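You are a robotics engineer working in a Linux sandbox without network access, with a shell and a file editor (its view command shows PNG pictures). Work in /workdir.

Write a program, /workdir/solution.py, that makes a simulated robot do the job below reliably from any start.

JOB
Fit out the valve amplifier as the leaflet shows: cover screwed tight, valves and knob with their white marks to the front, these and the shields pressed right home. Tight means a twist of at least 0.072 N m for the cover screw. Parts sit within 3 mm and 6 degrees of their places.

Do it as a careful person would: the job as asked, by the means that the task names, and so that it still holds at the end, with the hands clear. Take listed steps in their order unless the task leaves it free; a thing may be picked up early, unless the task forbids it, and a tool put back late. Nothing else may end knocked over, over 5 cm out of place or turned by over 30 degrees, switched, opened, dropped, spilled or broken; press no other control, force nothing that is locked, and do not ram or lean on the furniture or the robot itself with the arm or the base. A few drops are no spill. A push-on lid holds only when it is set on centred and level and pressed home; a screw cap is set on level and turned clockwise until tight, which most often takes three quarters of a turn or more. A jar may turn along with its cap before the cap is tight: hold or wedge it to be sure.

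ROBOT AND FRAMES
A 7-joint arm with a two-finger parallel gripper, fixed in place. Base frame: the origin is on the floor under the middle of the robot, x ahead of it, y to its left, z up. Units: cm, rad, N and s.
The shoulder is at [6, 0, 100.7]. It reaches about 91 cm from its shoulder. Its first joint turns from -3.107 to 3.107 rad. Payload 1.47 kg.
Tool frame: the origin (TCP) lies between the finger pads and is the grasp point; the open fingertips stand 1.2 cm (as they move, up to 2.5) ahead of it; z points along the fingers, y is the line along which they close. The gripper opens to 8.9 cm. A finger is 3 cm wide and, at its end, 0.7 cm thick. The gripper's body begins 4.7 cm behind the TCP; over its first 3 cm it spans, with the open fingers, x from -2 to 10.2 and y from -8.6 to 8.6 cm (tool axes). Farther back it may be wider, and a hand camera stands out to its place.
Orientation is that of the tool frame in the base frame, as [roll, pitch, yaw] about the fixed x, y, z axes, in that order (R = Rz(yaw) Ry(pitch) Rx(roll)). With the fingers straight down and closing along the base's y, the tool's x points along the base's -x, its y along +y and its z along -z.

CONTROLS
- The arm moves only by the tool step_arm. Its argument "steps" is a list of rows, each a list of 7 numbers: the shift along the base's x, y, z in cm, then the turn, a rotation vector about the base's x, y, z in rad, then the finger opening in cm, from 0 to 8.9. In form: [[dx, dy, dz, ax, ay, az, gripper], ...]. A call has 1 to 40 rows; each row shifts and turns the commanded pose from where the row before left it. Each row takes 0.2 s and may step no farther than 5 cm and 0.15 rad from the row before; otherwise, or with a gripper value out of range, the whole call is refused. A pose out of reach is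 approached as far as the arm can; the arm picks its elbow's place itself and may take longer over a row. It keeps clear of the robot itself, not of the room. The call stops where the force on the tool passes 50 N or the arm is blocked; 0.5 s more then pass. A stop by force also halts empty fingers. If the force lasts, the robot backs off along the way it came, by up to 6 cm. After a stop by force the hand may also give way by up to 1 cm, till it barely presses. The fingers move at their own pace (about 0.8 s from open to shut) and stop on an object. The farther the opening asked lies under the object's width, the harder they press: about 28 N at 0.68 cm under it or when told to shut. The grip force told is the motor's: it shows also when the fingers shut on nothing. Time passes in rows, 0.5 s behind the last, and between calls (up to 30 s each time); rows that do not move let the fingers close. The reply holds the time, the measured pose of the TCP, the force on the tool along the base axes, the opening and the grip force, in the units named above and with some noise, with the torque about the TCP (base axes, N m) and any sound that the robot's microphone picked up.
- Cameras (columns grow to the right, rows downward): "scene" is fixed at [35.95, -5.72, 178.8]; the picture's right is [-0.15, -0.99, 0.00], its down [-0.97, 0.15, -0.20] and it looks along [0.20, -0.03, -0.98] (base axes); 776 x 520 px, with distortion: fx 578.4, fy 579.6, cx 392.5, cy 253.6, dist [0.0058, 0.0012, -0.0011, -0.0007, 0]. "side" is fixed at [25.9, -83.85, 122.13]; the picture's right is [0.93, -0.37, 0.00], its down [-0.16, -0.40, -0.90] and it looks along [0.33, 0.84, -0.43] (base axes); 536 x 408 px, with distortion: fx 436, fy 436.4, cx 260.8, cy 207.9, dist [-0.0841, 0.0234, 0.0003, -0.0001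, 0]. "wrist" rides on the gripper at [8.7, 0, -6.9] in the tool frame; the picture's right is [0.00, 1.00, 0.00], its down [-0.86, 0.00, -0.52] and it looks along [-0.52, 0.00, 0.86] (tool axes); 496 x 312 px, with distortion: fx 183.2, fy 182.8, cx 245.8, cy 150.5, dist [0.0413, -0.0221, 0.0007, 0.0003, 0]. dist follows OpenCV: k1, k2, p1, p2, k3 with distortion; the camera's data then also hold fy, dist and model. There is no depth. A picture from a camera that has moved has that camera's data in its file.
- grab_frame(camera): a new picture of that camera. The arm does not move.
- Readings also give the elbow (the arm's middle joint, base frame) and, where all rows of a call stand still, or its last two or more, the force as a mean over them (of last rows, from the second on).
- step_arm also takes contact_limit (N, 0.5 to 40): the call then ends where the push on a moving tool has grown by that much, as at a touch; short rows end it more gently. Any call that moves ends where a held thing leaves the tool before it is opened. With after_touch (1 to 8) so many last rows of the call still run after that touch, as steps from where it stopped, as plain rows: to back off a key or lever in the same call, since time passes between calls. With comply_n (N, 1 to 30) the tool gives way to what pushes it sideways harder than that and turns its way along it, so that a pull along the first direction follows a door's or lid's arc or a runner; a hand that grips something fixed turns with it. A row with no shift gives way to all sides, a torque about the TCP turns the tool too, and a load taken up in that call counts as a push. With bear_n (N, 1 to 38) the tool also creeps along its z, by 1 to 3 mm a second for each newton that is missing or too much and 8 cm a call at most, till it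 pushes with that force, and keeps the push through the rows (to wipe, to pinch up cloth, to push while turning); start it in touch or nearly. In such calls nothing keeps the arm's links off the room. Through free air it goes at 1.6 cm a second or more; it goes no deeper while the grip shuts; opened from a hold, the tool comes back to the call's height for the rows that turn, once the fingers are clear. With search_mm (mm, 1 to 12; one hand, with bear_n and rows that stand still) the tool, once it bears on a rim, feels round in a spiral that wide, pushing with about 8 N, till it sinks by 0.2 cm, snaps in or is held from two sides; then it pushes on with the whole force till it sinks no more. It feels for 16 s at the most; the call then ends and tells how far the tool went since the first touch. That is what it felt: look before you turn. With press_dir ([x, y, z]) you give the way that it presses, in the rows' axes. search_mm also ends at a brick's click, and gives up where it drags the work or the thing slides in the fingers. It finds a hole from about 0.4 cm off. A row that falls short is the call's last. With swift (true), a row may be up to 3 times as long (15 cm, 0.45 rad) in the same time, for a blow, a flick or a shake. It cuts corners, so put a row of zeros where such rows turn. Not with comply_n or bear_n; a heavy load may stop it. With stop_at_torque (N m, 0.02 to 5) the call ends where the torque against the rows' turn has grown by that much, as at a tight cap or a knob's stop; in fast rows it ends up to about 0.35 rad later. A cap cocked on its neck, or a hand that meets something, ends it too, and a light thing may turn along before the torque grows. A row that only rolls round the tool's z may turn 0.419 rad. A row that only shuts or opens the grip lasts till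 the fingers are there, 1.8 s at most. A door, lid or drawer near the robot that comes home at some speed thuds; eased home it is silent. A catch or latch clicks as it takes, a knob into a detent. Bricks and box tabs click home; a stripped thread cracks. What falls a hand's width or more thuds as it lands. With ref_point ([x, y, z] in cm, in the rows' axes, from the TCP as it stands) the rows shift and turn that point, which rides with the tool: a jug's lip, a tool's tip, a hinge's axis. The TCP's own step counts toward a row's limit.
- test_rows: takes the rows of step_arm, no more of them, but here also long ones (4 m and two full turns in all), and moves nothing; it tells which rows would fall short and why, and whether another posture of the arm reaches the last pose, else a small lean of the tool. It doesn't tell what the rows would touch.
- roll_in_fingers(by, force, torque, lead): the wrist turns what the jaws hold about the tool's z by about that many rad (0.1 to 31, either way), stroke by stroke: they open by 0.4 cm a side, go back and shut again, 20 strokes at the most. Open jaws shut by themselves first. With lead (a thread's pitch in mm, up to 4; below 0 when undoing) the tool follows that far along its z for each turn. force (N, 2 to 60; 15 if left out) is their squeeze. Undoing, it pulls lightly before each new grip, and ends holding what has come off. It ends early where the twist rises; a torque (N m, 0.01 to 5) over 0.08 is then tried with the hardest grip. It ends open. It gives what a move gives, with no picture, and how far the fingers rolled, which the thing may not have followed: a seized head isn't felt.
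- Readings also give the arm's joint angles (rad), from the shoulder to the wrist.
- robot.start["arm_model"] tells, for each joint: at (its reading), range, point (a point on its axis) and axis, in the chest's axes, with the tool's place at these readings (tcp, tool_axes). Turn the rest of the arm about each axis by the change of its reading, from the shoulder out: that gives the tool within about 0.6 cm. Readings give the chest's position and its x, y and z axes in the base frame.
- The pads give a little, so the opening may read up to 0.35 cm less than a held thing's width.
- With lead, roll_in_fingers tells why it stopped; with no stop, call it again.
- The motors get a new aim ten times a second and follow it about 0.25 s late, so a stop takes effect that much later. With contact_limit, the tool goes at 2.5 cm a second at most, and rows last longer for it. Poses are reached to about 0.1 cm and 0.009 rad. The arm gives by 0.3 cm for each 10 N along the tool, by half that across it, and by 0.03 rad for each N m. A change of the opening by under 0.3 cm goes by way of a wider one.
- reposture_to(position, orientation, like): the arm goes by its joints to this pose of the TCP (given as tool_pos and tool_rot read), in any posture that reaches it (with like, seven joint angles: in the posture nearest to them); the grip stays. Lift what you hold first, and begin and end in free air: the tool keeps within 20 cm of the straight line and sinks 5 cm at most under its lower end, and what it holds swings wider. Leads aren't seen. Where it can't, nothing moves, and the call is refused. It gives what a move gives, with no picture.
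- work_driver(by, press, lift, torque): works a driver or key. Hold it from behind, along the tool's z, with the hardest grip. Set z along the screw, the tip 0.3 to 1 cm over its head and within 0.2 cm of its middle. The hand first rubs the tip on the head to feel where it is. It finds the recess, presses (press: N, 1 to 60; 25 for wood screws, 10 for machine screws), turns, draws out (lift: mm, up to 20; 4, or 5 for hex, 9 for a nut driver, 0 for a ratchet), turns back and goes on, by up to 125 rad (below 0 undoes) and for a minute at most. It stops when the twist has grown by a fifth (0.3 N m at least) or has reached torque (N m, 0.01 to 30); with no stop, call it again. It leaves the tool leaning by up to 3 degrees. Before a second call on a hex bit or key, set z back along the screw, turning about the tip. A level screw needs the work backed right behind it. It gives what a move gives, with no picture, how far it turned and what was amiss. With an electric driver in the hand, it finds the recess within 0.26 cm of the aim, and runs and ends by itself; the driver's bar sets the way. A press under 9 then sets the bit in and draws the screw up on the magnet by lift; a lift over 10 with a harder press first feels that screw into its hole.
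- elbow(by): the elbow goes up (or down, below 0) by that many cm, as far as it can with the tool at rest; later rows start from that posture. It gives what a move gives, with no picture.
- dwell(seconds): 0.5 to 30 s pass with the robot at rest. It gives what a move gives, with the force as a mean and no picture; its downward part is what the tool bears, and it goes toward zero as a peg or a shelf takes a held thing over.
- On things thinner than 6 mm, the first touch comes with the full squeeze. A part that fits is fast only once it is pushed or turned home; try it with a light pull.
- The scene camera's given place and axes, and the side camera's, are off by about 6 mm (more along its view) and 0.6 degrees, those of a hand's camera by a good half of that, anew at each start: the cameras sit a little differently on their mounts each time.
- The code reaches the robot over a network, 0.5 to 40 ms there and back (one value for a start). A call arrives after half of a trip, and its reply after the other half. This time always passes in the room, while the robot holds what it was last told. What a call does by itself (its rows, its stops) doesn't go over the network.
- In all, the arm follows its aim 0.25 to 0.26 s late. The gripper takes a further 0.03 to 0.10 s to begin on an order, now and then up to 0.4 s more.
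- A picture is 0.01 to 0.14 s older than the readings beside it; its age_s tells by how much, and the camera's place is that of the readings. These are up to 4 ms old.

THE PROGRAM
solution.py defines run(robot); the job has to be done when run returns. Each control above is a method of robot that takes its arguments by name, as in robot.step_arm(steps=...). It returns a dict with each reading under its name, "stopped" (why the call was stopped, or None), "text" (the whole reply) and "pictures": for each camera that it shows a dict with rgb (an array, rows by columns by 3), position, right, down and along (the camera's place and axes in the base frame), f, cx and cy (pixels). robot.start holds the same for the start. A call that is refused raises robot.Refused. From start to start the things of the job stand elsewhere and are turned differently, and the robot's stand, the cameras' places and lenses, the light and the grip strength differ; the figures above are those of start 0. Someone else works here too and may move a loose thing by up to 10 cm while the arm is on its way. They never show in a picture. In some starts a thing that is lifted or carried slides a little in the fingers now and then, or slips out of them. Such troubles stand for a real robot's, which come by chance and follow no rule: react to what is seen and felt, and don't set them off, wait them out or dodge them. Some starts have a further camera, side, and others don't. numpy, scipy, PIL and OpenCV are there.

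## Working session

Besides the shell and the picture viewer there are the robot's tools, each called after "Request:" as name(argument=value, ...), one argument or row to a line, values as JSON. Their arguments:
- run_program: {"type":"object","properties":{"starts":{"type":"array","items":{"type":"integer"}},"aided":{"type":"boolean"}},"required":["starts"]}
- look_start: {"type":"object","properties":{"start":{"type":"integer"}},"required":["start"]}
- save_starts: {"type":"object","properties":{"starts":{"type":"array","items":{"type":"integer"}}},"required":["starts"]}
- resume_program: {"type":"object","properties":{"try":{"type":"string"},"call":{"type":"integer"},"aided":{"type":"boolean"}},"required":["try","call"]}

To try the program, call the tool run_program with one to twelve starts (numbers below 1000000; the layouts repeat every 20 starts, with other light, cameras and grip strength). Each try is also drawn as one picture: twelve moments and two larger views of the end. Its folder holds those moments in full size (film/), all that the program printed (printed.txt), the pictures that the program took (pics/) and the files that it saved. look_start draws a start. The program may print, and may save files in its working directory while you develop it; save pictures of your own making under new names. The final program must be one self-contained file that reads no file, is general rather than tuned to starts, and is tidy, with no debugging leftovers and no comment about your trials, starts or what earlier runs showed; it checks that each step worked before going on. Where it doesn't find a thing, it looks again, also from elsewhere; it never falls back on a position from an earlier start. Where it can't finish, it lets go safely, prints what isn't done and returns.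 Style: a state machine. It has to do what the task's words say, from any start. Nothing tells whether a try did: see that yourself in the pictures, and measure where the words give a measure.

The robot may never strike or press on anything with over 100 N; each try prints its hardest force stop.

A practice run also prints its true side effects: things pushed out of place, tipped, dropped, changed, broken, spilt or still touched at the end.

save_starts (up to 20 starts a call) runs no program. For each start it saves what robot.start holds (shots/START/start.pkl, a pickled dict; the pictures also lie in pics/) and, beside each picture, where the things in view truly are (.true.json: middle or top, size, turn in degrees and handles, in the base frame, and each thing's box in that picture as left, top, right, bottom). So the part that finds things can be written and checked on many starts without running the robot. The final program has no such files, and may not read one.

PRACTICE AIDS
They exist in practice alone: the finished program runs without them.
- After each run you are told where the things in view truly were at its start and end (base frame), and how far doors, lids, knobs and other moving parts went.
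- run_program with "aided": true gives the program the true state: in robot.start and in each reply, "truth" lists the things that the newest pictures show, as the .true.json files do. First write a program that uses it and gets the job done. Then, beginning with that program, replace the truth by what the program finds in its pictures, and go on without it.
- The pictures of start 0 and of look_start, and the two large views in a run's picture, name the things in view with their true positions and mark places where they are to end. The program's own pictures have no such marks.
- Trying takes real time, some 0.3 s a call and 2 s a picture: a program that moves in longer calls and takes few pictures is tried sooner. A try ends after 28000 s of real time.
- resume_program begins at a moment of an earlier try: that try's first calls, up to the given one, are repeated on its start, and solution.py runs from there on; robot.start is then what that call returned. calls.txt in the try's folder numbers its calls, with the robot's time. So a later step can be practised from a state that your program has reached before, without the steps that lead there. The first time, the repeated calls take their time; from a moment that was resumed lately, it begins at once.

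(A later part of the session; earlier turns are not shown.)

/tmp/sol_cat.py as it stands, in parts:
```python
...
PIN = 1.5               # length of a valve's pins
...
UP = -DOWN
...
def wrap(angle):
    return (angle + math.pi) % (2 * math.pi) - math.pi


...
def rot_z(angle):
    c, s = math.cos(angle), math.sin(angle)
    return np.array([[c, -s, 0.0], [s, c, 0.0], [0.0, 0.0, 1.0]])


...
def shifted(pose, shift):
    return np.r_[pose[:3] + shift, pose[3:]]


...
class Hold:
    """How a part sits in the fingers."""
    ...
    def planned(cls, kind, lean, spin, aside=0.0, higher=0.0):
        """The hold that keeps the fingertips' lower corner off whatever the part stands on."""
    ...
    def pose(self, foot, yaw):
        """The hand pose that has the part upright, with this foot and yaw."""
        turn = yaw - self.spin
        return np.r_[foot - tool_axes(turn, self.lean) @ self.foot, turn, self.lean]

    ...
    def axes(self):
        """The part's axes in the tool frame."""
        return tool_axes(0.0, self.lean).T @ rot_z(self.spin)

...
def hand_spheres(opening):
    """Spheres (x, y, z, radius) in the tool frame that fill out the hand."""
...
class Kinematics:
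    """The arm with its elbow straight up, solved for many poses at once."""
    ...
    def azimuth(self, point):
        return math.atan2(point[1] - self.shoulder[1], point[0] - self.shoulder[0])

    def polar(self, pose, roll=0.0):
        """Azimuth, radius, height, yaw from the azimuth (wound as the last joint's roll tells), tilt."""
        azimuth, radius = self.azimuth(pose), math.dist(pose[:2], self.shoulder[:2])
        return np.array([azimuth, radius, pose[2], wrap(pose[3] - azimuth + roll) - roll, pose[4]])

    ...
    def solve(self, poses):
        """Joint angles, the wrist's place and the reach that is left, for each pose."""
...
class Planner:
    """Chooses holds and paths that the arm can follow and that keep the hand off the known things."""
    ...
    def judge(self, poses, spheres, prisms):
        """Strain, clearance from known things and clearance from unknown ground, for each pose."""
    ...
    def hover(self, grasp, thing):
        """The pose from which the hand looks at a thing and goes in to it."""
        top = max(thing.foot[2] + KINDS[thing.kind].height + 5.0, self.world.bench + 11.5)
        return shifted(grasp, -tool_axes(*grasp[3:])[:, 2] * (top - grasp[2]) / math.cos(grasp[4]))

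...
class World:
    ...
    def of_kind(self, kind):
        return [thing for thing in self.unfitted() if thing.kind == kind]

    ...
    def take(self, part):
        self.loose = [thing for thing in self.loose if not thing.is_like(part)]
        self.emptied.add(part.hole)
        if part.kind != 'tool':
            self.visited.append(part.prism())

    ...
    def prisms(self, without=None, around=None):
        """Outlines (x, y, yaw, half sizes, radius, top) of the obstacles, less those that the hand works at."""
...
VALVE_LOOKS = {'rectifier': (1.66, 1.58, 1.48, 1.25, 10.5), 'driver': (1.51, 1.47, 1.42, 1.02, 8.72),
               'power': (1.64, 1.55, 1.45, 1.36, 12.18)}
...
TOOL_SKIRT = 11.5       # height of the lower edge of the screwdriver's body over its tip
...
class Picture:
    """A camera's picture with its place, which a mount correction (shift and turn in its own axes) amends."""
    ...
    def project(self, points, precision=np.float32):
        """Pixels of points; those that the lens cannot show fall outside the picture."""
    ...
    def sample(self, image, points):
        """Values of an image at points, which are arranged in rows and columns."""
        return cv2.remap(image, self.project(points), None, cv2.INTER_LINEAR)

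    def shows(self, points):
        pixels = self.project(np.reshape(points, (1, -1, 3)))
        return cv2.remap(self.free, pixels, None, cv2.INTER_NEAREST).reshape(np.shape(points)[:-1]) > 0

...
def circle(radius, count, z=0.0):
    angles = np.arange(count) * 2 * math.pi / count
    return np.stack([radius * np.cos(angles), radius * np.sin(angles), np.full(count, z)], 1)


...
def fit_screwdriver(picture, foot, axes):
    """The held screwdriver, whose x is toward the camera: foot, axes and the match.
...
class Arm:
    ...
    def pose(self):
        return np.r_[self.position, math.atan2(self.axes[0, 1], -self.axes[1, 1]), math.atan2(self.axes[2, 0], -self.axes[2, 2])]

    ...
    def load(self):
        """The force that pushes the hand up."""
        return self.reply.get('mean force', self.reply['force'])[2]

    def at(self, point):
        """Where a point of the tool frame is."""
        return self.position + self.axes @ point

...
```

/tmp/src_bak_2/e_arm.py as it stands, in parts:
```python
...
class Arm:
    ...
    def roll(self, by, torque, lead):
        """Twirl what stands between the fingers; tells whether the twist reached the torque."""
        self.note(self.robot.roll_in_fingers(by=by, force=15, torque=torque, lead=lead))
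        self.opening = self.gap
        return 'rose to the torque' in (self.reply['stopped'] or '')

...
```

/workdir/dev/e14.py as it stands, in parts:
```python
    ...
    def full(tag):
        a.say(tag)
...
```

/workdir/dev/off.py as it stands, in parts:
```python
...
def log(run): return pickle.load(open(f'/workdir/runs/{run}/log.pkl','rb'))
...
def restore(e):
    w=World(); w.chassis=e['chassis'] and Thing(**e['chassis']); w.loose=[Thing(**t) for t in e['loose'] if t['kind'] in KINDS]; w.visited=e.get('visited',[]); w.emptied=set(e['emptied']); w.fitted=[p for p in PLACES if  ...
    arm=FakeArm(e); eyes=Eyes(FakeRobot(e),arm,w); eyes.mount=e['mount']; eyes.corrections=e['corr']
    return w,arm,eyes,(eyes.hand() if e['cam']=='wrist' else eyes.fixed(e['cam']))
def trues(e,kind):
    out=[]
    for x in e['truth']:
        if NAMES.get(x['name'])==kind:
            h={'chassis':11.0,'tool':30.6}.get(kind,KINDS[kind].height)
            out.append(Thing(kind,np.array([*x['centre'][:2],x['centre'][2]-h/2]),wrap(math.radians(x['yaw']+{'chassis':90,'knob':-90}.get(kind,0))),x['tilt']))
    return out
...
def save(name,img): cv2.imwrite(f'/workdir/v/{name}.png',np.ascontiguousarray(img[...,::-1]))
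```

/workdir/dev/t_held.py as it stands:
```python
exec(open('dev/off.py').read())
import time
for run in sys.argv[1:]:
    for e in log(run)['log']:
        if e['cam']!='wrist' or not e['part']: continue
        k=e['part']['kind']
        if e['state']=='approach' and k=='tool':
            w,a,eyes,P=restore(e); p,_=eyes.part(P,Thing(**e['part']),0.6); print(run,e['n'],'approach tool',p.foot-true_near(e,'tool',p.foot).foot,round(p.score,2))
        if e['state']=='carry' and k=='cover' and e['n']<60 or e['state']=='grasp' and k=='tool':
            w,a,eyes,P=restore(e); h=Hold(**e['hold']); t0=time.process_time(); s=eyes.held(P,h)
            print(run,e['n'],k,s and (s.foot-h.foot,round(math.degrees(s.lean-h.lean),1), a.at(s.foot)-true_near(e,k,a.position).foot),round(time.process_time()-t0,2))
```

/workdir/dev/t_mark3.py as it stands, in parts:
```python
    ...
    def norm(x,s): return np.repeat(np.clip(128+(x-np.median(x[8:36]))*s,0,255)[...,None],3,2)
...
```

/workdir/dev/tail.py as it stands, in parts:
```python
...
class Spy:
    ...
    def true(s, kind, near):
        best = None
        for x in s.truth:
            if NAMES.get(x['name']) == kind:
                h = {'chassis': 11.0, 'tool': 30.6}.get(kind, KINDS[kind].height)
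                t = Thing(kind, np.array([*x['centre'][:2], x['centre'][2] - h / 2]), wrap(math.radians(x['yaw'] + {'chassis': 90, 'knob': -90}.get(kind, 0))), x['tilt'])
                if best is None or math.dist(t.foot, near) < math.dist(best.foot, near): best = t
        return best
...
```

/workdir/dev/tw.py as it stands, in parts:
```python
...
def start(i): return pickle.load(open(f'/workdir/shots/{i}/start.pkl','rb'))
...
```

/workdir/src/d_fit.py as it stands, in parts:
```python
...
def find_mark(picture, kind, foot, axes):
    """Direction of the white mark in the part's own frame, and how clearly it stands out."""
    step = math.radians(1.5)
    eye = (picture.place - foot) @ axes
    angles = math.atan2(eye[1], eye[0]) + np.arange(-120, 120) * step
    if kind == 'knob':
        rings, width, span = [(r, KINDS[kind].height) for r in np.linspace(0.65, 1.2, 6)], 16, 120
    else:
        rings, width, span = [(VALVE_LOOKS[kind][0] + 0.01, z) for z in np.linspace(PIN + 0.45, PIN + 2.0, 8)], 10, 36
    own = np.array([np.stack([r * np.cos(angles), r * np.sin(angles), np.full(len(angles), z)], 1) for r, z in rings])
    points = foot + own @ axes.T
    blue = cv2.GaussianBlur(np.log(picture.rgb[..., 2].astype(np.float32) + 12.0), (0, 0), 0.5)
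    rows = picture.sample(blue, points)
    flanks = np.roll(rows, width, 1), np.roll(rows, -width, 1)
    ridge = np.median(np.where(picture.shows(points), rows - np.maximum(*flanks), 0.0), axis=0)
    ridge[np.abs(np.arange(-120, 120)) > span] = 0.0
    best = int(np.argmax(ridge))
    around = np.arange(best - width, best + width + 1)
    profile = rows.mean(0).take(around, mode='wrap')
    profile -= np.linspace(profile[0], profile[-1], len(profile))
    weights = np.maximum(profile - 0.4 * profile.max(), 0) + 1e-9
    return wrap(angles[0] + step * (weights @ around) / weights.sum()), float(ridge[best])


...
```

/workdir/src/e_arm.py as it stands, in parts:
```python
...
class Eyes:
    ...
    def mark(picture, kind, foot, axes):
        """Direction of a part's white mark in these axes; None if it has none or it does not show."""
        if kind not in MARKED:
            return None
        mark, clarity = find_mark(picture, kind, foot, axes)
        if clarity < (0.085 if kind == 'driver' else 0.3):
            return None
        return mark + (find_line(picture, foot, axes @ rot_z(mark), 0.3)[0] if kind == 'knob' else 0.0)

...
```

View /workdir/v/pics.png

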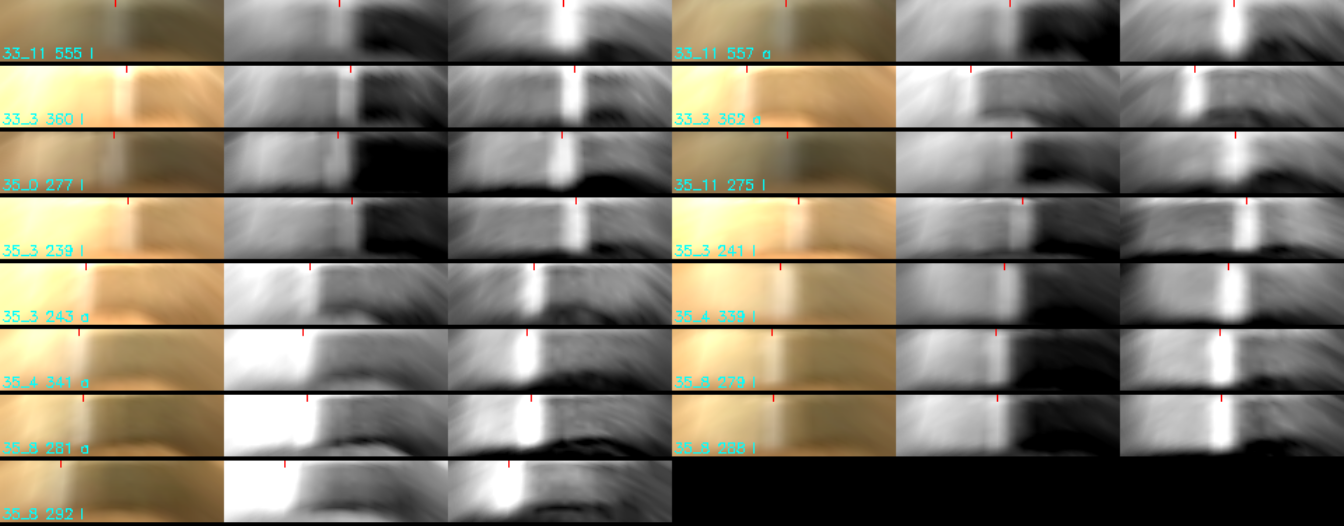

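```bash
cd /workdir; cat > dev/t_mark4.py <<'EOF'
exec(open('dev/off.py').read())
M=pickle.load(open('dev/marks.pkl','rb'))
def pic(m):
    P=Picture(m['pic'],m['place']); P.place,P.axes,P.free=m['place'],m['axes'],m['free']; return P
def fm(picture, kind, foot, axes, wr, width=10, span=36):
    step = math.radians(1.5)
    eye = (picture.place - foot) @ axes
    angles = math.atan2(eye[1], eye[0]) + np.arange(-120, 120) * step
    rings = [(VALVE_LOOKS[kind][0] + 0.01, z) for z in np.linspace(PIN + 0.6, PIN + 2.1, 8)]
    own = np.array([np.stack([r * np.cos(angles), r * np.sin(angles), np.full(len(angles), z)], 1) for r, z in rings])
    points = foot + own @ axes.T
    blue = cv2.GaussianBlur(np.log(picture.rgb.astype(np.float32) + 12.0)@np.float32([-wr,0,1]), (0, 0), 0.5)
    rows = picture.sample(blue, points)
    flanks = np.roll(rows, width, 1), np.roll(rows, -width, 1)
    ridge = np.median(np.where(picture.shows(points), rows - np.maximum(*flanks), 0.0), axis=0)
    ridge[np.abs(np.arange(-120, 120)) > span] = 0.0
    best = int(np.argmax(ridge))
    around = np.arange(best - width, best + width + 1)
    profile = rows.mean(0).take(around, mode='wrap')
    profile -= np.linspace(profile[0], profile[-1], len(profile))
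    weights = np.maximum(profile - 0.4 * profile.max(), 0) + 1e-9
    return wrap(angles[0] + step * (weights @ around) / weights.sum()), float(ridge[best])
for m in M: m['P']=pic(m)
for kind,wrs in (('driver',(0,0.6,0.8,0.9,1.0,1.1)),('rectifier',(0,)),('power',(0,))):
  for wr in wrs:
    R=[]
    for m in M:
        if m['kind']!=kind: continue
        P=m['P']; eye=P.place-m['foot']; face=wrap(m['yaw']-math.atan2(eye[1],eye[0]))
        mk,c=fm(P,kind,m['foot'],np.eye(3),wr); R.append((math.degrees(face),math.degrees(wrap(mk-m['yaw'])),c,m['state'] in('grasp','carry')))
    R=np.array(R); ins=np.abs(R[:,0])<48; good=np.abs(R[:,1])<10
    print(kind,wr,'facing',ins.sum(),'wrong',(ins&~good).sum(),'lowest c',np.sort(R[ins&good,2])[:5].round(3),'| false c',np.sort(R[~good,2])[::-1][:5].round(3),'| rms rack %.1f hand %.1f'%tuple(np.sqrt(np.mean(R[ins&good&(R[:,3]==h),1]**2)) for h in (0,1)))
EOF
python3 dev/t_mark4.py
```

```text
driver 0 facing 60 wrong 4 lowest c [0.04 0.05 0.06 0.08 0.09] | false c [0.14 0.09 0.09 0.07 0.07] | rms rack 1.9 hand 1.5
driver 0.6 facing 60 wrong 0 lowest c [0.05 0.07 0.08 0.09 0.1 ] | false c [0.12 0.04 0.04 0.04 0.04] | rms rack 1.3 hand 1.4
driver 0.8 facing 60 wrong 0 lowest c [0.07 0.08 0.09 0.1  0.11] | false c [0.11 0.03 0.03 0.03 0.03] | rms rack 1.2 hand 1.4
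driver 0.9 facing 60 wrong 0 lowest c [0.08 0.09 0.1  0.1  0.11] | false c [0.1  0.03 0.03 0.03 0.03] | rms rack 1.2 hand 1.5
driver 1.0 facing 60 wrong 0 lowest c [0.09 0.1  0.1  0.1  0.11] | false c [0.1  0.03 0.03 0.02 0.02] | rms rack 1.1 hand 1.4
driver 1.1 facing 60 wrong 0 lowest c [0.09 0.09 0.1  0.11 0.11] | false c [0.09 0.03 0.02 0.01 0.01] | rms rack 1.1 hand 1.4
rectifier 0 facing 33 wrong 0 lowest c [0.71 0.79 0.81 0.91 0.92] | false c [0.02 0.01 0.  ] | rms rack 2.5 hand 1.7
power 0 facing 47 wrong 5 lowest c [0.02 0.12 0.26 0.31 0.76] | false c [0.14 0.07 0.03 0.02 0.01] | rms rack 3.2 hand 2.8
```

```bash
cd /workdir; cat >> dev/t_mark4.py <<'EOF'
print()
for m in M:
    P=m['P']; eye=P.place-m['foot']; face=wrap(m['yaw']-math.atan2(eye[1],eye[0])); kind=m['kind']
    mk,c=fm(P,kind,m['foot'],np.eye(3),1.0*(kind=='driver')); err=math.degrees(wrap(mk-m['yaw']))
    if (abs(err)>4.5 and (c>0.05 or abs(face)<0.85)) or (kind=='power' and c<0.5 and abs(face)<0.85): print(m['run'],m['n'],m['state'],kind,m['foot'],f'face {math.degrees(face):.0f} err {err:.1f} c {c:.2f} d {np.linalg.norm(eye):.0f}')
EOF
python3 dev/t_mark4.py | tail -n +9
```

```text
033_start11 242 approach rectifier [75.3  22.91 74.05] face -21 err -6.5 c 0.97 d 25
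033_start11 749 approach power [78.26 30.63 74.05] face 31 err 10.9 c 0.14 d 31
033_start11 755 carry power [60.83 13.26 80.75] face -9 err -7.4 c 1.35 d 19
033_start11 834 locate power [78.06 30.46 74.05] face 37 err -5.4 c 0.76 d 29
033_start11 846 carry power [ 60.2  -10.3   80.55] face -28 err -5.3 c 1.05 d 18
033_start3 709 locate power [71.15 28.77 74.05] face 34 err -1.8 c 0.26 d 31
033_start3 711 approach power [71.02 28.96 74.05] face 26 err 28.8 c 0.02 d 31
035_start0 182 approach rectifier [65.9  16.92 74.05] face -27 err -5.4 c 1.06 d 25
035_start11 279 locate driver [67.25 21.68 74.1 ] face -55 err 6.0 c 0.06 d 26
035_start13 372 locate power [ 57.21 -16.77  74.05] face 19 err 11.1 c 0.01 d 35
035_start13 374 approach power [ 57.76 -16.37  74.05] face 24 err 22.4 c 0.03 d 30
035_start2 254 locate driver [59.11 26.71 74.1 ] face 68 err -12.6 c 0.10 d 25
035_start2 371 locate power [70.05 35.51 74.05] face 23 err -9.0 c 0.02 d 30
035_start2 373 approach power [70.01 35.46 74.05] face 21 err 9.6 c 0.12 d 30
035_start4 460 locate power [67.5  21.72 74.05] face 24 err -64.7 c 0.07 d 30
035_start4 462 approach power [67.63 21.73 74.05] face 29 err 2.3 c 0.31 d 30
035_start8 276 locate driver [60.14 18.88 74.1 ] face 65 err -8.2 c 0.06 d 25
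```

```bash
cd /workdir; for s in 3 4 10 2; do echo "== $s"; grep -v "^      #" runs/035_start$s/trace.txt | grep -B7 -A3 -m3 "^[a-z_]*: " | cut -c1-200; done
```

```text
== 3
    cover [ 53.92 -26.81  73.  ] s=0.80 err [ 0.02 -0.01 -0.  ] yaw -0.5 tilt 0
   hold [0.  0.  4.2] lean 0.0 spin -180.0
#13 t=38.1 approach cover
    cover [ 53.93 -26.79  73.  ] s=0.83 err [ 0.03  0.01 -0.  ] yaw -0.5 tilt 0
#15 t=44.9 grasp cover
   hold [0.05 0.   4.21] lean 0.0 spin -180.0
#23 t=54.6 carry cover
carry: the arm was stopped on its way: stopped in row 10: the held thing left the tool; the commanded pose is now the measured one
#24 t=57.0 recover cover
recover: the cover is not in the fingers
#24 t=57.0 recover cover
#26 t=58.9 survey cover
    [('stand', [73.4, -24.6], 0.64), ('other stand', [62.7, 43.4], 0.64), ('rack', [64.4, 23.1], np.float64(0.7)), ('cover', [53.7, -26.2], 0.77), ('shield', [43.2, -25.2], 0.68), ('shield', [47.4, -3
--
    shield [ 47.4  -37.05  73.  ] s=0.52 err [-0.1   0.05 -0.05] yaw 0.0 tilt 0
   hold [0. 0. 7.] lean 0.0 spin -180.0
#336 t=514.9 approach right shield
    shield [ 47.43 -37.12  73.  ] s=0.52 err [-0.07 -0.02 -0.05] yaw 0.0 tilt 0
#339 t=525.5 grasp right shield
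   hold [0.09 0.   7.03] lean 0.0 spin -180.0
#344 t=532.1 carry right shield
carry: the arm was stopped on its way: stopped in row 16: the held thing left the tool; the commanded pose is now the measured one
#345 t=535.8 recover right shield
recover: the shield is not in the fingers
#345 t=535.8 recover right shield
== 4
   RESULT cover [65.4  -8.02 78.72] s=0.00 err [-0.   -0.02 -0.08] yaw -0.2 tilt 0
#75 t=123.2 locate right screw
    tool [ 79.41 -32.93  73.52] s=0.81 err [-0.09 -0.03 -0.08] yaw 0.3 tilt 0
   hold [-13.01   0.    13.01] lean 45.0 spin -90.0
#77 t=126.2 approach right screw
    tool [ 79.49 -32.88  73.52] s=0.81 err [-0.01  0.02 -0.08] yaw 0.3 tilt 0
#79 t=129.2 grasp right screw
grasp: the tool has been moved
#84 t=137.5 recover right screw
#86 t=139.6 locate right screw
    tool [ 79.41 -32.9   73.52] s=0.80 err [-0.09  0.   -0.08] yaw 0.5 tilt 0
   hold [-13.01   0.    13.01] lean 45.0 spin -90.0
#91 t=147.3 approach right screw
    tool [ 79.47 -32.84  73.52] s=0.81 err [-0.03  0.06 -0.08] yaw 0.3 tilt 0
#93 t=150.3 grasp right screw
grasp: the tool has been moved
#99 t=159.2 recover right screw
#101 t=160.9 survey right screw
survey: there is no clear way
#101 t=160.9 recover right screw
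#103 t=162.7 locate right screw
    tool [ 79.34 -32.71  73.52] s=0.80 err [-0.06  0.09 -0.08] yaw 0.6 tilt 1
== 10
   fit chassis [63.81 -7.97 72.98] s=0.75 err [ 0.01  0.03 -0.02] yaw -0.4 tilt 0
#71 t=118.9 feel_in left screw
#74 t=125.2 release left screw
#76 t=127.1 check left screw
   RESULT screw [70.44 -4.17 82.88] s=0.00 err [ 0.04 -0.07 -0.02] yaw 0.0 tilt 0
   RESULT cover [70.42 -8.07 78.78] s=0.00 err [ 0.02 -0.07 -0.02] yaw -0.3 tilt 0
#77 t=127.1 locate right screw
locate: the hand has no room at the tool
#79 t=131.5 recover right screw
#81 t=133.9 locate right screw
locate: the hand has no room at the tool
#83 t=134.9 recover right screw
#85 t=137.3 survey right screw
    [('stand', [87.1, -30.0], 0.6), ('other stand', [72.8, 38.4], 0.53), ('rack', [71.7, 18.7], np.float64(0.72)), ('shield', [54.8, -30.6], 0.74), ('shield', [55.5, -38.1], 0.71), ('block', [63.8, -4
#88 t=143.1 sweep right screw
    [('stand', [87.1, -30.0], 0.6), ('other stand', [72.8, 38.4], 0.53), ('rack', [71.7, 18.7], np.float64(0.72)), ('shield', [54.8, -30.6], 0.74), ('shield', [55.5, -38.1], 0.71), ('block', [63.8, -4
#88 t=143.1 locate right screw
locate: the hand has no room at the tool
#90 t=151.4 recover right screw
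#92 t=153.6 locate right screw
locate: the hand has no room at the tool
== 2
    driver [59.24 26.68 74.  ] s=0.58 err [ 0.14 -0.22 -0.1 ] yaw -11.9 tilt 0
   hold [1.48 0.   6.43] lean -13.0 spin 40.0
#254 t=424.6 approach left driver valve
    driver [59.27 26.84 74.  ] s=0.66 err [ 0.17 -0.06 -0.1 ] yaw -0.1 tilt 0
#256 t=426.9 grasp left driver valve
   hold [1.51 0.   6.4 ] lean -13.0 spin 40.0
#262 t=435.5 carry left driver valve
carry: there is no clear way
#262 t=435.5 recover left driver valve
#265 t=441.6 carry left driver valve
   hold [1.45 0.   6.26] lean -11.4 spin 40.7
```

```bash
cd /workdir; grep -v "^      #.* foot" runs/035_start3/trace.txt | awk '/#23 t=/{f=1} f' | head -16 | cut -c1-260;  echo ...; grep -v "^      #.* foot" runs/035_start3/trace.txt | awk '/#344 t=/{f=1} f' | head -64 | cut -c1-220
```

```text
#23 t=54.6 carry cover
      #24 step_arm {} t=57.0 p=[57.79, -17.66, 93.02] F=[1.2, 0.7, -0.8] gap=4.59 gf=0.0 ['heard: thud', 'stopped in row 10: the held thing left the tool; the commanded pose is now the measured on']
carry: the arm was stopped on its way: stopped in row 10: the held thing left the tool; the commanded pose is now the measured one
#24 t=57.0 recover cover
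recover: the cover is not in the fingers
#24 t=57.0 recover cover
#26 t=58.9 survey cover
    [('stand', [73.4, -24.6], 0.64), ('other stand', [62.7, 43.4], 0.64), ('rack', [64.4, 23.1], np.float64(0.7)), ('cover', [53.7, -26.2], 0.77), ('shield', [43.2, -25.2], 0.68), ('shield', [47.4, -37.1], 0.62), ('block', [63.2, -32.0], 0.78), ('knob', [65.4,
#28 t=64.0 sweep cover
    [('stand', [73.4, -24.6], 0.64), ('other stand', [62.7, 43.4], 0.64), ('rack', [64.4, 23.1], np.float64(0.7)), ('cover', [53.7, -26.2], 0.77), ('shield', [43.2, -25.2], 0.68), ('shield', [47.4, -37.1], 0.62), ('block', [63.2, -32.0], 0.78), ('knob', [65.4,
#28 t=64.0 locate cover
    cover [ 53.69 -26.15  73.  ] s=0.84 err [-0.01 -0.05 -0.  ] yaw -0.0 tilt 0
   hold [0.  0.  4.2] lean 0.0 spin -180.0
#30 t=75.9 approach cover
    cover [ 53.69 -26.1   73.  ] s=0.83 err [-0.01  0.   -0.  ] yaw -0.1 tilt 0
#32 t=78.5 grasp cover
...
#344 t=532.1 carry right shield
      #345 step_arm {} t=535.8 p=[49.47, -26.66, 98.2] F=[-0.3, -0.2, -0.5] gap=3.16 gf=0.1 ['heard: thud', 'stopped in row 16: the held thing left the tool; the commanded pose is now the measured on']
carry: the arm was stopped on its way: stopped in row 16: the held thing left the tool; the commanded pose is now the measured one
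#345 t=535.8 recover right shield
recover: the shield is not in the fingers
#345 t=535.8 recover right shield
#347 t=537.7 survey right shield
    [('stand', [73.3, -24.5], 0.66), ('other stand', [62.7, 43.4], 0.64), ('rack', [64.4, 23.1], np.float64(0.73)), ('shield', [43.3, -25.2], 0.62), ('block', [63.2, -31.9], 0.78)]
#350 t=541.7 sweep right shield
    [('stand', [73.0, -24.3], 0.69), ('other stand', [62.7, 43.4], 0.64), ('rack', [64.4, 23.1], np.float64(0.73)), ('shield', [72.5, -29.0], 0.56), ('shield', [43.2, -25.2], 0.73), ('block', [63.3, -31.7], 0.77)]
#359 t=557.3 locate right shield
    shield [ 43.26 -25.15  73.  ] s=0.67 err [-0.04  0.05 -0.05] yaw 0.0 tilt 0
   hold [0. 0. 7.] lean 0.0 spin 170.0
#362 t=562.3 approach right shield
    shield [ 43.31 -25.15  73.  ] s=0.52 err [ 0.01  0.05 -0.05] yaw 0.0 tilt 0
#364 t=564.7 grasp right shield
   hold [-0.01  0.    6.97] lean 0.0 spin 170.0
#370 t=571.5 carry right shield
   hold [-0.16 -0.    6.92] lean -0.8 spin 170.0
   in hand shield [47.78 -9.77 88.59] s=0.00 err [-0.02  0.03  0.04] yaw 0.0 tilt 0
   fit chassis [53.79 -3.03 73.  ] s=0.73 err [-0.01 -0.03 -0.  ] yaw -0.0 tilt 0
#372 t=578.1 press_in right shield
#393 t=604.1 release right shield
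#395 t=606.6 check right shield
   RESULT shield [47.78 -9.83 78.8 ] s=0.00 err [-0.02 -0.03 -0.05] yaw 0.0 tilt 0
#396 t=606.6 locate left shield
locate: no shield is found
#406 t=634.2 recover left shield
#408 t=636.7 locate left shield
locate: no shield is found
#419 t=666.9 recover left shield
#421 t=669.5 survey left shield
    [('stand', [73.3, -24.5], 0.64), ('other stand', [62.7, 43.4], 0.64), ('rack', [64.4, 23.1], np.float64(0.73)), ('shield', [72.5, -29.0], 0.0), ('block', [63.2, -32.0], 0.79)]
#423 t=673.9 sweep left shield
    [('stand', [73.3, -24.3], 0.61), ('other stand', [62.7, 43.4], 0.64), ('rack', [64.4, 23.2], np.float64(0.71)), ('shield', [33.0, 4.5], 0.6), ('block', [63.2, -31.7], 0.77)]
#444 t=708.4 locate left shield
locate: no shield is found
#455 t=742.7 recover left shield
#457 t=744.8 locate left shield
locate: no shield is found
#469 t=778.7 recover left shield
#471 t=780.7 survey left shield
    [('stand', [73.3, -24.5], 0.64), ('other stand', [62.7, 43.4], 0.64), ('rack', [64.4, 23.1], np.float64(0.73)), ('shield', [33.0, 4.5], 0.0), ('block', [63.2, -31.9], 0.79)]
#474 t=785.3 sweep left shield
    [('stand', [73.2, -24.3], 0.63), ('other stand', [62.6, 43.5], 0.61), ('rack', [64.2, 23.2], np.float64(0.73)), ('shield', [78.2, 61.1], 0.59), ('block', [63.3, -31.8], 0.76)]
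#498 t=824.6 locate left shield
locate: there is no pose to look from
#499 t=827.2 recover left shield
#501 t=828.7 locate left shield
locate: there is no pose to look from
#501 t=828.7 recover left shield
#503 t=830.2 survey left shield
    [('stand', [73.3, -24.5], 0.66), ('other stand', [62.7, 43.4], 0.64), ('rack', [64.4, 23.1], np.float64(0.73)), ('shield', [78.2, 61.1], 0.59), ('block', [63.2, -32.0], 0.78)]
#506 t=836.2 sweep left shield
    [('stand', [73.3, -24.5], 0.66), ('other stand', [62.7, 43.4], 0.64), ('rack', [64.4, 23.1], np.float64(0.73)), ('shield', [78.2, 61.1], 0.59), ('block', [63.2, -32.0], 0.78)]
#506 t=836.2 locate left shield
locate: there is no pose to look from
#506 t=836.2 recover left shield
#508 t=841.3 locate left shield
locate: there is no pose to look from
#508 t=841.3 give_up left shield
#508 t=841.3 finish left shield
Not done: fit the left shield, fit the right power valve, fit the left power valve
```

View /workdir/runs/035_start3/film.png

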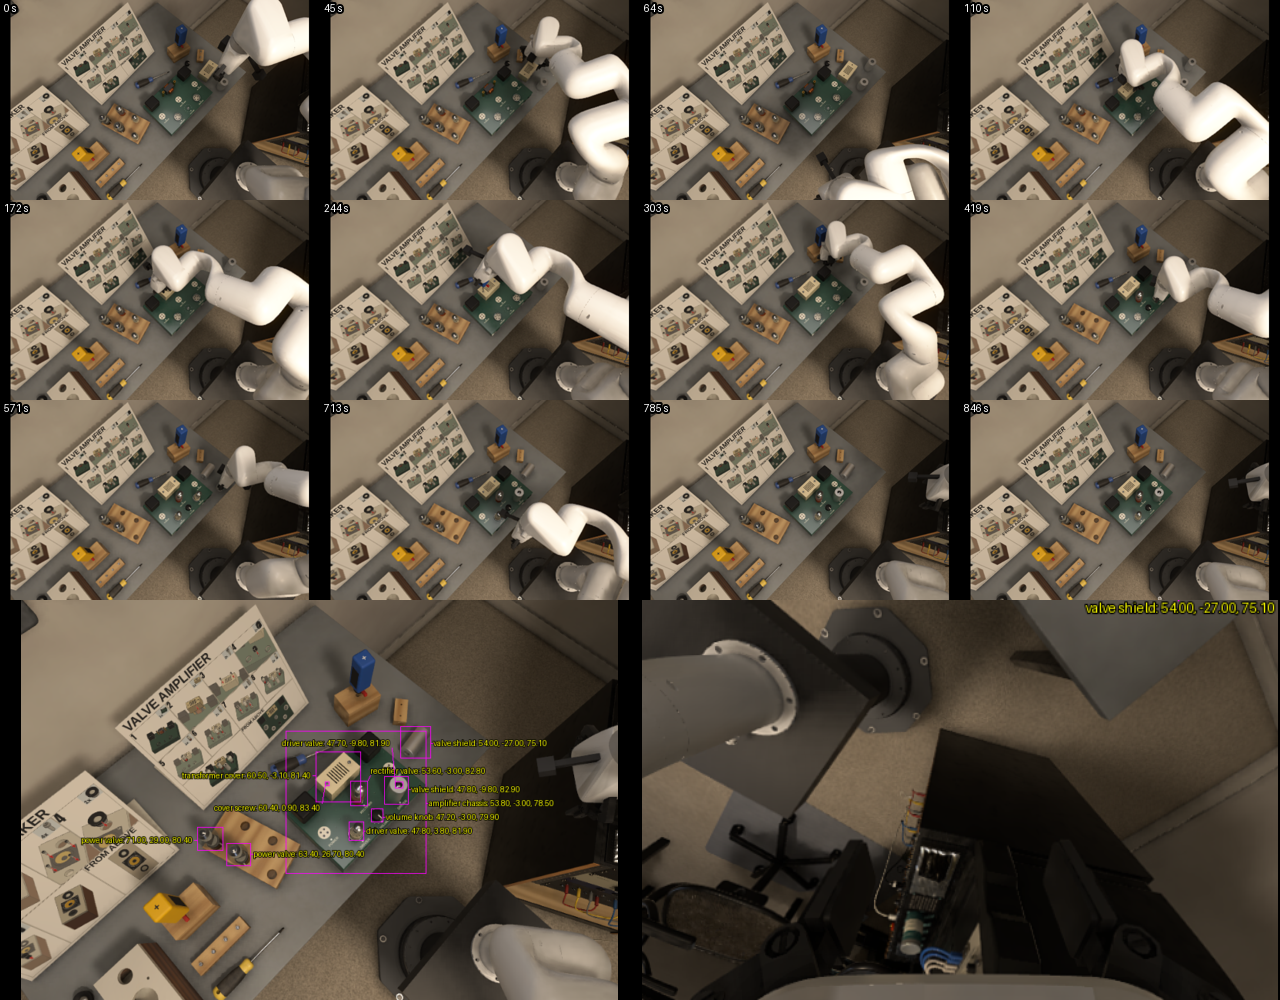

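```bash
cd /workdir; python3 - <<'EOF'
import re
p='src/d_fit.py'; s=open(p).read()
old=s[s.index("        rings, width, span = [(VALVE_LOOKS[kind][0] + 0.01, z)"):s.index("    around = np.arange(best - width")]
new='''        rings, width, span = [(VALVE_LOOKS[kind][0] + 0.01, z) for z in np.linspace(PIN + 0.6, PIN + 2.1, 8)], 10, 38
    own = np.array([np.stack([r * np.cos(angles), r * np.sin(angles), np.full(len(angles), z)], 1) for r, z in rings])
    points = foot + own @ axes.T
    # On a driver valve's cream base, light and shade outdo the mark; there it is told by being less warm.
    whiteness = np.log(picture.rgb.astype(np.float32) + 12.0) @ np.float32([-(kind == 'driver'), 0.0, 1.0])
    rows = picture.sample(cv2.GaussianBlur(whiteness, (0, 0), 0.5), points)
    flanks = np.roll(rows, width, 1), np.roll(rows, -width, 1)
    ridge = np.median(np.where(picture.shows(points), rows - np.maximum(*flanks), 0.0), axis=0)
    best = 120 - span + int(np.argmax(ridge[120 - span:120 + span + 1]))
'''
s=s.replace(old,new)
s=s.replace("    return wrap(angles[0] + step * (weights @ around) / weights.sum()), float(ridge[best])",
"    return wrap(angles[0] + step * (weights @ around) / weights.sum()), float(ridge[best]) * (abs(best - 120) < span - 1 or span == 120)")
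s=s.replace("for r in np.linspace(0.65, 1.2, 6)], 16, 120","for r in np.linspace(0.65, 1.2, 6)], 16, 120")
open(p,'w').write(s)
p='src/e_arm.py'; s=open(p).read()
s=s.replace("clarity < (0.085 if kind == 'driver' else 0.3)","clarity < (0.055 if kind == 'driver' else 0.25)")
open(p,'w').write(s)
EOF
cat dev/t_plan.py
```

```text
import sys,json,time; sys.path.insert(0,'dev')
from tw import *; import numpy as np, math
from multiprocessing import Pool
np.set_printoptions(precision=2,suppress=True,linewidth=200)
S=load('a_head','b_plan'); globals().update({k:v for k,v in S.items() if not k.startswith('__')})
def one(i):
    st=start(i); W=true_world(S,i); K=Kinematics(st); P=Planner(K,W); out=f'--- {i} '
    R=Rotation.from_euler('xyz',st['tool_rot']).as_matrix(); pose=np.r_[st['tool_pos'],math.atan2(R[0,1],-R[1,1]),0]
    q=K.solve(pose[None])[0][0]; out+=f'dq {q-st["joint angles"]} tall {len(W.of_kind("tall tool"))}\n'
    roll=st['joint angles'][6]
    for pl in PLACES:
        t0=time.time(); c=W.of_kind(pl.kind)
        if not c: out+=f'  {pl.name}: none\n'; continue
        (cost,hold,yaw),th=min(((P.choose_hold(t,pl),t) for t in c),key=lambda o:o[0][0])
        t1=time.time()
        if hold is None: out+=f'  {pl.name}: NO HOLD\n'; continue
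        g=hold.pose(th.foot,th.yaw); h=P.hover(g,th); sp=hand_spheres(P.opening_for(pl.kind))
        r1=P.route(pose,roll,h,sp); W.loose.remove(th); W.visited.append(th.prism())
        lift=shifted(g,UP*W.pull_out(th)); over=hold.pose(W.site(pl)+UP*(pl.clear+2),yaw)
        r2=P.route(lift,K.solve(lift[None])[0][0,6],over,np.r_[hand_spheres(KINDS[pl.kind].width),hold.spheres()])
        end=hold.pose(W.site(pl)+UP*pl.home,yaw); W.fitted[pl]=Thing(pl.kind,W.site(pl)+UP*pl.home,yaw)
        pose=P.hover(end,W.fitted[pl]); roll=K.solve(pose[None])[0][0,6]
        bad=r1 is None or r2 is None
        if bad or cost>2 or abs(hold.lean)>0.2 or len(sys.argv)>2: out+=f'  {pl.name:18s} cost {cost:.2f} lean {math.degrees(hold.lean):.0f} spin {math.degrees(hold.spin):.0f} foot {hold.foot} r {K.polar(g)[1]:.0f} yawrel {math.degrees(K.polar(g)[3]):.0f} rows {None if r1 is None else len(r1)} {None if r2 is None else len(r2)} t {t1-t0:.1f} {time.time()-t1:.1f}\n'
    return out
if __name__=='__main__':
    with Pool(2) as p:
        for o in p.imap(one,eval(sys.argv[1])): print(o,end='',flush=True)
```

```bash
cd /workdir; cat > dev/lay.py <<'EOF'
# true worlds of the 20 layouts from the shots and the runs
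exec(open('dev/off.py').read())
import json
def layout(i):
    items={}
    def add(ts):
        for x in ts:
            if isinstance(x,dict) and 'centre' in x and 'yaw' in x:
                key=(x['name'],round(x['centre'][0]/1.5),round(x['centre'][1]/1.5))
                if not any(k[0]==x['name'] and math.dist(v['centre'],x['centre'])<1.5 for k,v in items.items()): items[key]=x
    for s in (i,i+20,i+40):
        for f in glob.glob(f'shots/{s}/pics/*.true.json'):
            j=json.load(open(f)); add(j if isinstance(j,list) else j.get('things',[]))
    return list(items.values())
if __name__=='__main__':
    for i in range(20):
        st=pickle.load(open(f'shots/{i}/start.pkl','rb')); K=Kinematics(st)
        L=layout(i)
        f=lambda n:[f"{x['centre'][0]:.0f},{x['centre'][1]:.0f} r{math.dist(x['centre'][:2],K.shoulder[:2]):.0f} y{x['yaw']:.0f}" for x in L if x['name']==n]
        print(i,K.shoulder,'chassis',f('amplifier chassis'),'tool',f('electric cross screwdriver'),'knob',f('volume knob'))
    print(K.upper,K.fore,K.hand,K.offset)
EOF
python3 dev/lay.py
```

```text
0 [  5.99   0.02 100.7 ] chassis ['54,-8 r48 y-90'] tool ['63,38 r69 y-90'] knob ['53,-28 r54 y-50']
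1 [  5.99  -0.01 100.69] chassis ['44,2 r38 y-90'] tool ['53,48 r67 y-90', '64,-27 r64 y-91'] knob ['55,-17 r52 y-27']
2 [  6.01  -0.   100.71] chassis ['64,7 r58 y-90'] tool ['84,-18 r80 y-86'] knob ['82,-8 r76 y-10']
3 [  6.     0.01 100.69] chassis ['54,-3 r48 y-90'] tool ['73,-24 r72 y-102', '63,44 r71 y-90'] knob ['65,-23 r64 y-55']
4 [  6.02   0.01 100.7 ] chassis ['59,-8 r53 y-90'] tool ['80,-33 r81 y-73'] knob ['69,-27 r69 y-95']
5 [  5.98  -0.01 100.71] chassis ['54,-3 r48 y-90'] tool ['63,44 r71 y-90', '73,-27 r72 y-87'] knob ['73,-18 r70 y21']
6 [  5.99  -0.01 100.71] chassis ['44,-13 r40 y-90'] tool ['53,34 r57 y-90', '62,-32 r64 y-77'] knob ['48,-32 r53 y-14']
7 [  6.01  -0.   100.7 ] chassis ['66,-2 r60 y-80'] tool ['73,44 r80 y-90'] knob ['66,-23 r64 y-55']
8 [  5.99   0.01 100.7 ] chassis ['64,-3 r58 y-90'] tool ['82,-24 r79 y-99', '73,44 r80 y-90'] knob ['74,-22 r72 y-22']
9 [  5.99  -0.   100.71] chassis ['60,-7 r55 y-87'] tool ['68,38 r73 y-90', '81,-36 r83 y-101'] knob ['69,-30 r70 y-43']
10 [  6.01  -0.   100.7 ] chassis ['64,-8 r58 y-90'] tool ['73,38 r77 y-90'] knob ['71,-32 r73 y-8']
11 [  6.    -0.01 100.69] chassis ['60,1 r54 y90'] tool ['68,48 r78 y-90'] knob ['67,-18 r64 y5']
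12 [  6.01   0.01 100.7 ] chassis ['59,-8 r53 y-90'] tool ['78,-38 r81 y-92'] knob ['70,-28 r70 y-50']
13 [  6.     0.02 100.7 ] chassis ['32,-30 r40 y-135'] tool ['27,-64 r68 y-130'] knob ['26,-51 r54 y-27']
14 [  6.     0.01 100.69] chassis ['54,-8 r48 y-90'] tool ['63,38 r69 y-90'] knob ['55,-28 r56 y160']
15 [  5.99  -0.   100.69] chassis ['49,-3 r43 y-90'] tool ['58,44 r68 y-90', '68,-32 r70 y-105'] knob ['70,-12 r65 y-41']
16 [  6.01  -0.   100.7 ] chassis ['59,2 r53 y-90'] tool [] knob ['72,-17 r68 y164']
17 [  6.   -0.  100.7] chassis ['64,-3 r58 y-90'] tool [] knob ['73,-24 r71 y-21']
18 [  5.98  -0.   100.68] chassis ['59,2 r53 y-90'] tool ['68,48 r78 y-90'] knob ['73,-15 r69 y55']
19 [  6.    -0.   100.69] chassis ['49,2 r43 y-90'] tool ['58,48 r71 y-90'] knob ['58,-20 r55 y-49']
29.769597364106357 35.12387928484392 24.682135118220334 7.589612324692887
```

```bash
cd /workdir; cat > dev/t_far.py <<'EOF'
exec(open('dev/off.py').read())
D=log('035_start10'); K=Kinematics(D['start'])
e=[e for e in D['log'] if e['state']=='locate' and e['step'][0]=='tighten'][1]
w,arm,eyes,P=restore(e); t=trues(e,'tool'); print(t, w.of_kind('stand'))
t=min(t,key=lambda t:t.foot[1]); t.foot[2]=73.6; PL=Planner(K,w); print('az',math.degrees(K.azimuth(t.foot)),'yaw',math.degrees(t.yaw),K.polar(np.r_[t.foot,0,0]))
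for spin in np.radians([0,90,-90,180]):
    if abs(wrap(t.yaw-spin-K.azimuth(t.foot)))>1: continue
    for mis in (0,-10,-20,10,20):
        out=''
        for lean in (35,40,45,50,55,60):
            h=Hold.planned('tool',math.radians(lean),spin); g=h.pose(t.foot,t.yaw+math.radians(mis)); poses=np.array([g,PL.hover(g,t),shifted(g,UP*7.4)])
            j,_,sp=K.solve(poses); s,gap,unk,_=PL.judge(poses,hand_spheres(6.6),w.prisms(without=t))
            out+=f' | {lean}: sp{sp.min():.1f} j5 {j[0,4]:.2f} j6 {j[:,5].min():.2f} s{s.max():.1f}'
        print(mis,out)
EOF
python3 dev/t_far.py
```

```text
[Thing(kind='tool', foot=array([ 87. , -29.8,  73.6]), yaw=-1.6231562043547265, score=0, hole=None), Thing(kind='tool', foot=array([72.7, 38.5, 73.6]), yaw=-1.5707963267948966, score=0, hole=None)] [Thing(kind='stand', foot=array([ 87.33, -30.11,  72.98]), yaw=1.3316508032867702, score=0.6291838884353638, hole=None)]
az -20.199428060786175 yaw -93.0 [-0.35 86.3  73.6   0.35  0.  ]
0  | 35: sp-3.3 j5 0.25 j6 0.83 s2.5 | 40: sp-1.7 j5 0.31 j6 0.63 s1.9 | 45: sp-0.3 j5 0.44 j6 0.48 s1.3 | 50: sp0.9 j5 0.62 j6 0.37 s0.9 | 55: sp1.7 j5 0.86 j6 0.31 s1.1 | 60: sp1.4 j5 0.97 j6 0.30 s1.2
-10  | 35: sp-2.7 j5 0.11 j6 0.74 s2.3 | 40: sp-1.1 j5 0.14 j6 0.52 s1.6 | 45: sp0.4 j5 0.22 j6 0.34 s1.1 | 50: sp1.6 j5 0.34 j6 0.18 s1.6 | 55: sp2.2 j5 0.39 j6 0.18 s1.6 | 60: sp-1.2 j5 0.13 j6 0.21 s1.7
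-20  | 35: sp-2.6 j5 -0.04 j6 0.72 s2.3 | 40: sp-1.0 j5 -0.05 j6 0.50 s1.6 | 45: sp0.5 j5 -0.09 j6 0.31 s1.1 | 50: sp1.7 j5 -0.14 j6 0.13 s1.7 | 55: sp2.6 j5 -0.01 j6 0.13 s1.7 | 60: sp-2.9 j5 0.05 j6 0.16 s2.4
10  | 35: sp-4.2 j5 0.37 j6 0.96 s2.9 | 40: sp-2.7 j5 0.45 j6 0.80 s2.3 | 45: sp-1.4 j5 0.54 j6 0.67 s1.7 | 50: sp-0.2 j5 0.72 j6 0.59 s1.3 | 55: sp0.7 j5 0.94 j6 0.54 s0.9 | 60: sp1.3 j5 1.16 j6 0.50 s0.7
20  | 35: sp-5.6 j5 0.46 j6 1.04 s3.4 | 40: sp-4.2 j5 0.56 j6 0.98 s2.9 | 45: sp-3.0 j5 0.66 j6 0.91 s2.4 | 50: sp-1.9 j5 0.77 j6 0.83 s2.0 | 55: sp-0.9 j5 0.89 j6 0.81 s1.6 | 60: sp-0.1 j5 1.08 j6 0.75 s1.2
```

```bash
cd /workdir; python3 dev/t_held.py 035_start4 2>&1 | head -30; grep -v "^      #.* foot" runs/035_start4/trace.txt | awk '/#103 t=/{f=1} f' | head -60 | cut -c1-150
```

```text
035_start4 20 cover (array([-0.03,  0.  , -0.04]), 0.1, array([ 0.06,  0.05, -0.03])) 0.87
035_start4 79 approach tool [-0.01  0.02 -0.08] 0.81
035_start4 84 tool (array([ 2.51, -0.  ,  1.87]), -8.1, array([2.92, 1.02, 0.36])) 0.03
035_start4 93 approach tool [-0.03  0.06 -0.08] 0.81
035_start4 99 tool (array([ 2.49, -0.  ,  1.88]), -8.0, array([2.9 , 0.94, 0.36])) 0.03
035_start4 107 approach tool [-0.05  0.09 -0.08] 0.81
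035_start4 112 tool (array([ 0.65, -0.  ,  0.49]), -1.8, array([ 0.72,  0.25, -0.04])) 0.03
035_start4 120 approach tool [-0.05  0.11 -0.08] 0.81
035_start4 125 tool (array([0.6, 0. , 0.5]), -1.7, array([ 0.75,  0.18, -0.07])) 0.03
#103 t=162.7 locate right screw
    tool [ 79.34 -32.71  73.52] s=0.80 err [-0.06  0.09 -0.08] yaw 0.6 tilt 1
   hold [-11.83   0.    14.1 ] lean 40.0 spin -90.0
#105 t=167.5 approach right screw
    tool [ 79.35 -32.71  73.52] s=0.81 err [-0.05  0.09 -0.08] yaw 0.8 tilt 1
#107 t=170.4 grasp right screw
grasp: the tool has been moved
#112 t=178.1 recover right screw
#114 t=179.9 survey right screw
survey: there is no clear way
#114 t=179.9 recover right screw
#116 t=181.7 locate right screw
    tool [ 79.32 -32.63  73.52] s=0.80 err [-0.08  0.07 -0.08] yaw 0.9 tilt 1
   hold [-11.83   0.    14.1 ] lean 40.0 spin -90.0
#118 t=186.6 approach right screw
    tool [ 79.35 -32.59  73.52] s=0.81 err [-0.05  0.11 -0.08] yaw 0.7 tilt 1
#120 t=189.4 grasp right screw
   hold [-11.92  -0.    14.08] lean 40.0 spin -90.0
#126 t=200.8 carry right screw
   hold [-11.92  -0.    14.08] lean 40.0 spin -90.0
   in hand tool [ 65.25 -11.64  86.63] s=0.00 err [-0.15 -0.04 -0.07] yaw 0.1 tilt 1
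   fit chassis [58.8  -8.   72.92] s=0.00 err [-0.    0.   -0.08] yaw -0.2 tilt 0
#128 t=203.9 drive right screw
#141 t=228.2 carry left screw
   hold [-11.23  -0.    14.31] lean 38.6 spin -90.0
   in hand tool [65.47 -4.08 86.88] s=0.00 err [0.07 0.22 0.18] yaw 0.4 tilt 2
   fit chassis [58.8  -8.   72.92] s=0.00 err [-0.    0.   -0.08] yaw -0.2 tilt 0
#145 t=230.8 drive left screw
#186 t=304.5 put_back screwdriver
#207 t=341.0 locate knob
    knob [ 69.23 -26.82  72.92] s=0.77 err [-0.07 -0.02 -0.08] yaw -0.6 tilt 0
   hold [0.7  0.   3.37] lean 13.0 spin 120.0
#209 t=343.6 approach knob
    knob [ 69.26 -26.81  72.92] s=0.78 err [-0.04 -0.01 -0.08] yaw -0.3 tilt 0
#211 t=347.1 grasp knob
   hold [ 0.7  -0.    3.39] lean 13.0 spin 120.0
#216 t=354.4 carry knob
   hold [ 0.71 -0.    3.35] lean 13.0 spin 119.0
   in hand knob [52.38 -8.08 82.51] s=0.00 err [-0.02  0.02 -0.09] yaw -1.0 tilt 0
   fit chassis [58.77 -8.01 72.92] s=0.79 err [-0.03 -0.01 -0.08] yaw -0.1 tilt 0
#218 t=358.6 press_in knob
#236 t=379.7 release knob
#238 t=382.0 check knob
   RESULT knob [52.2  -7.98 78.92] s=0.00 err [-0.    0.02 -0.08] yaw -1.2 tilt 0
#239 t=382.0 locate rectifier
    rectifier [63.71 14.46 74.02] s=0.65 err [ 0.01 -0.04 -0.03] yaw -0.8 tilt 0
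   hold [1.   0.   8.14] lean -7.0 spin -30.0
#244 t=396.1 approach rectifier
    rectifier [63.72 14.53 74.02] s=0.69 err [ 0.02  0.03 -0.03] yaw -2.2 tilt 0
#246 t=398.3 grasp rectifier
   hold [0.99 0.   8.23] lean -7.0 spin -30.0
#251 t=405.3 carry rectifier
   hold [0.97 0.   8.24] lean -7.1 spin -28.5
   in hand rectifier [58.48 -8.14 80.9 ] s=0.00 err [ 0.08  0.06 -0.05] yaw -0.8 tilt 0
   fit chassis [58.85 -7.98 72.92] s=0.77 err [ 0.05  0.02 -0.08] yaw -0.2 tilt 0
#253 t=408.8 press_in rectifier
#284 t=443.2 release rectifier
#286 t=446.1 check rectifier
   RESULT rectifier [58.6  -8.   77.22] s=0.00 err [-0.    0.   -0.23] yaw -0.2 tilt 0
#287 t=446.1 locate right driver valve
```

```bash
cd /workdir; cat > dev/v_t2.py <<'EOF'
exec(open('dev/off.py').read())
ims=[]
for run,n in [a.split(':') for a in sys.argv[1:]]:
    D=log(run); e=min(D['log'],key=lambda e:abs(e['n']-int(n))); w,arm,eyes,P=restore(e); h=Hold(**e['hold'])
    im=cv2.resize((255*(P.rgb/255.)**0.7).astype(np.uint8),None,fx=2,fy=2,interpolation=cv2.INTER_CUBIC)
    foot,axes=arm.at(h.foot),arm.axes@h.axes()@rot_z(-h.spin)
    f2,a2,sc=fit_screwdriver(P,foot,axes)
    for (f,a),c in (((foot,axes),(0,255,0)),((f2,a2),(255,0,0))):
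        for p in [(2.08,y,TOOL_SKIRT) for y in(-1.5,1.5)]+[(2.08,y,21.7) for y in(-1.5,1.5)]+[(0,0,22),(0,0,0)]:
            cv2.circle(im,tuple(np.round((P.project(f+a@p)+0.5)*2).astype(int)),2,c,-1)
    im=im[:,300:690].copy(); cv2.putText(im,f"{run[9:]} {e['n']} lean {math.degrees(h.lean):.0f}",(5,15),0,0.5,(255,255,0),1); ims.append(im)
save('pics',np.hstack(ims))
EOF
python3 dev/v_t2.py 035_start4:84 035_start4:125 035_start4:128 035_start4:145
```

```text
(no output)
```

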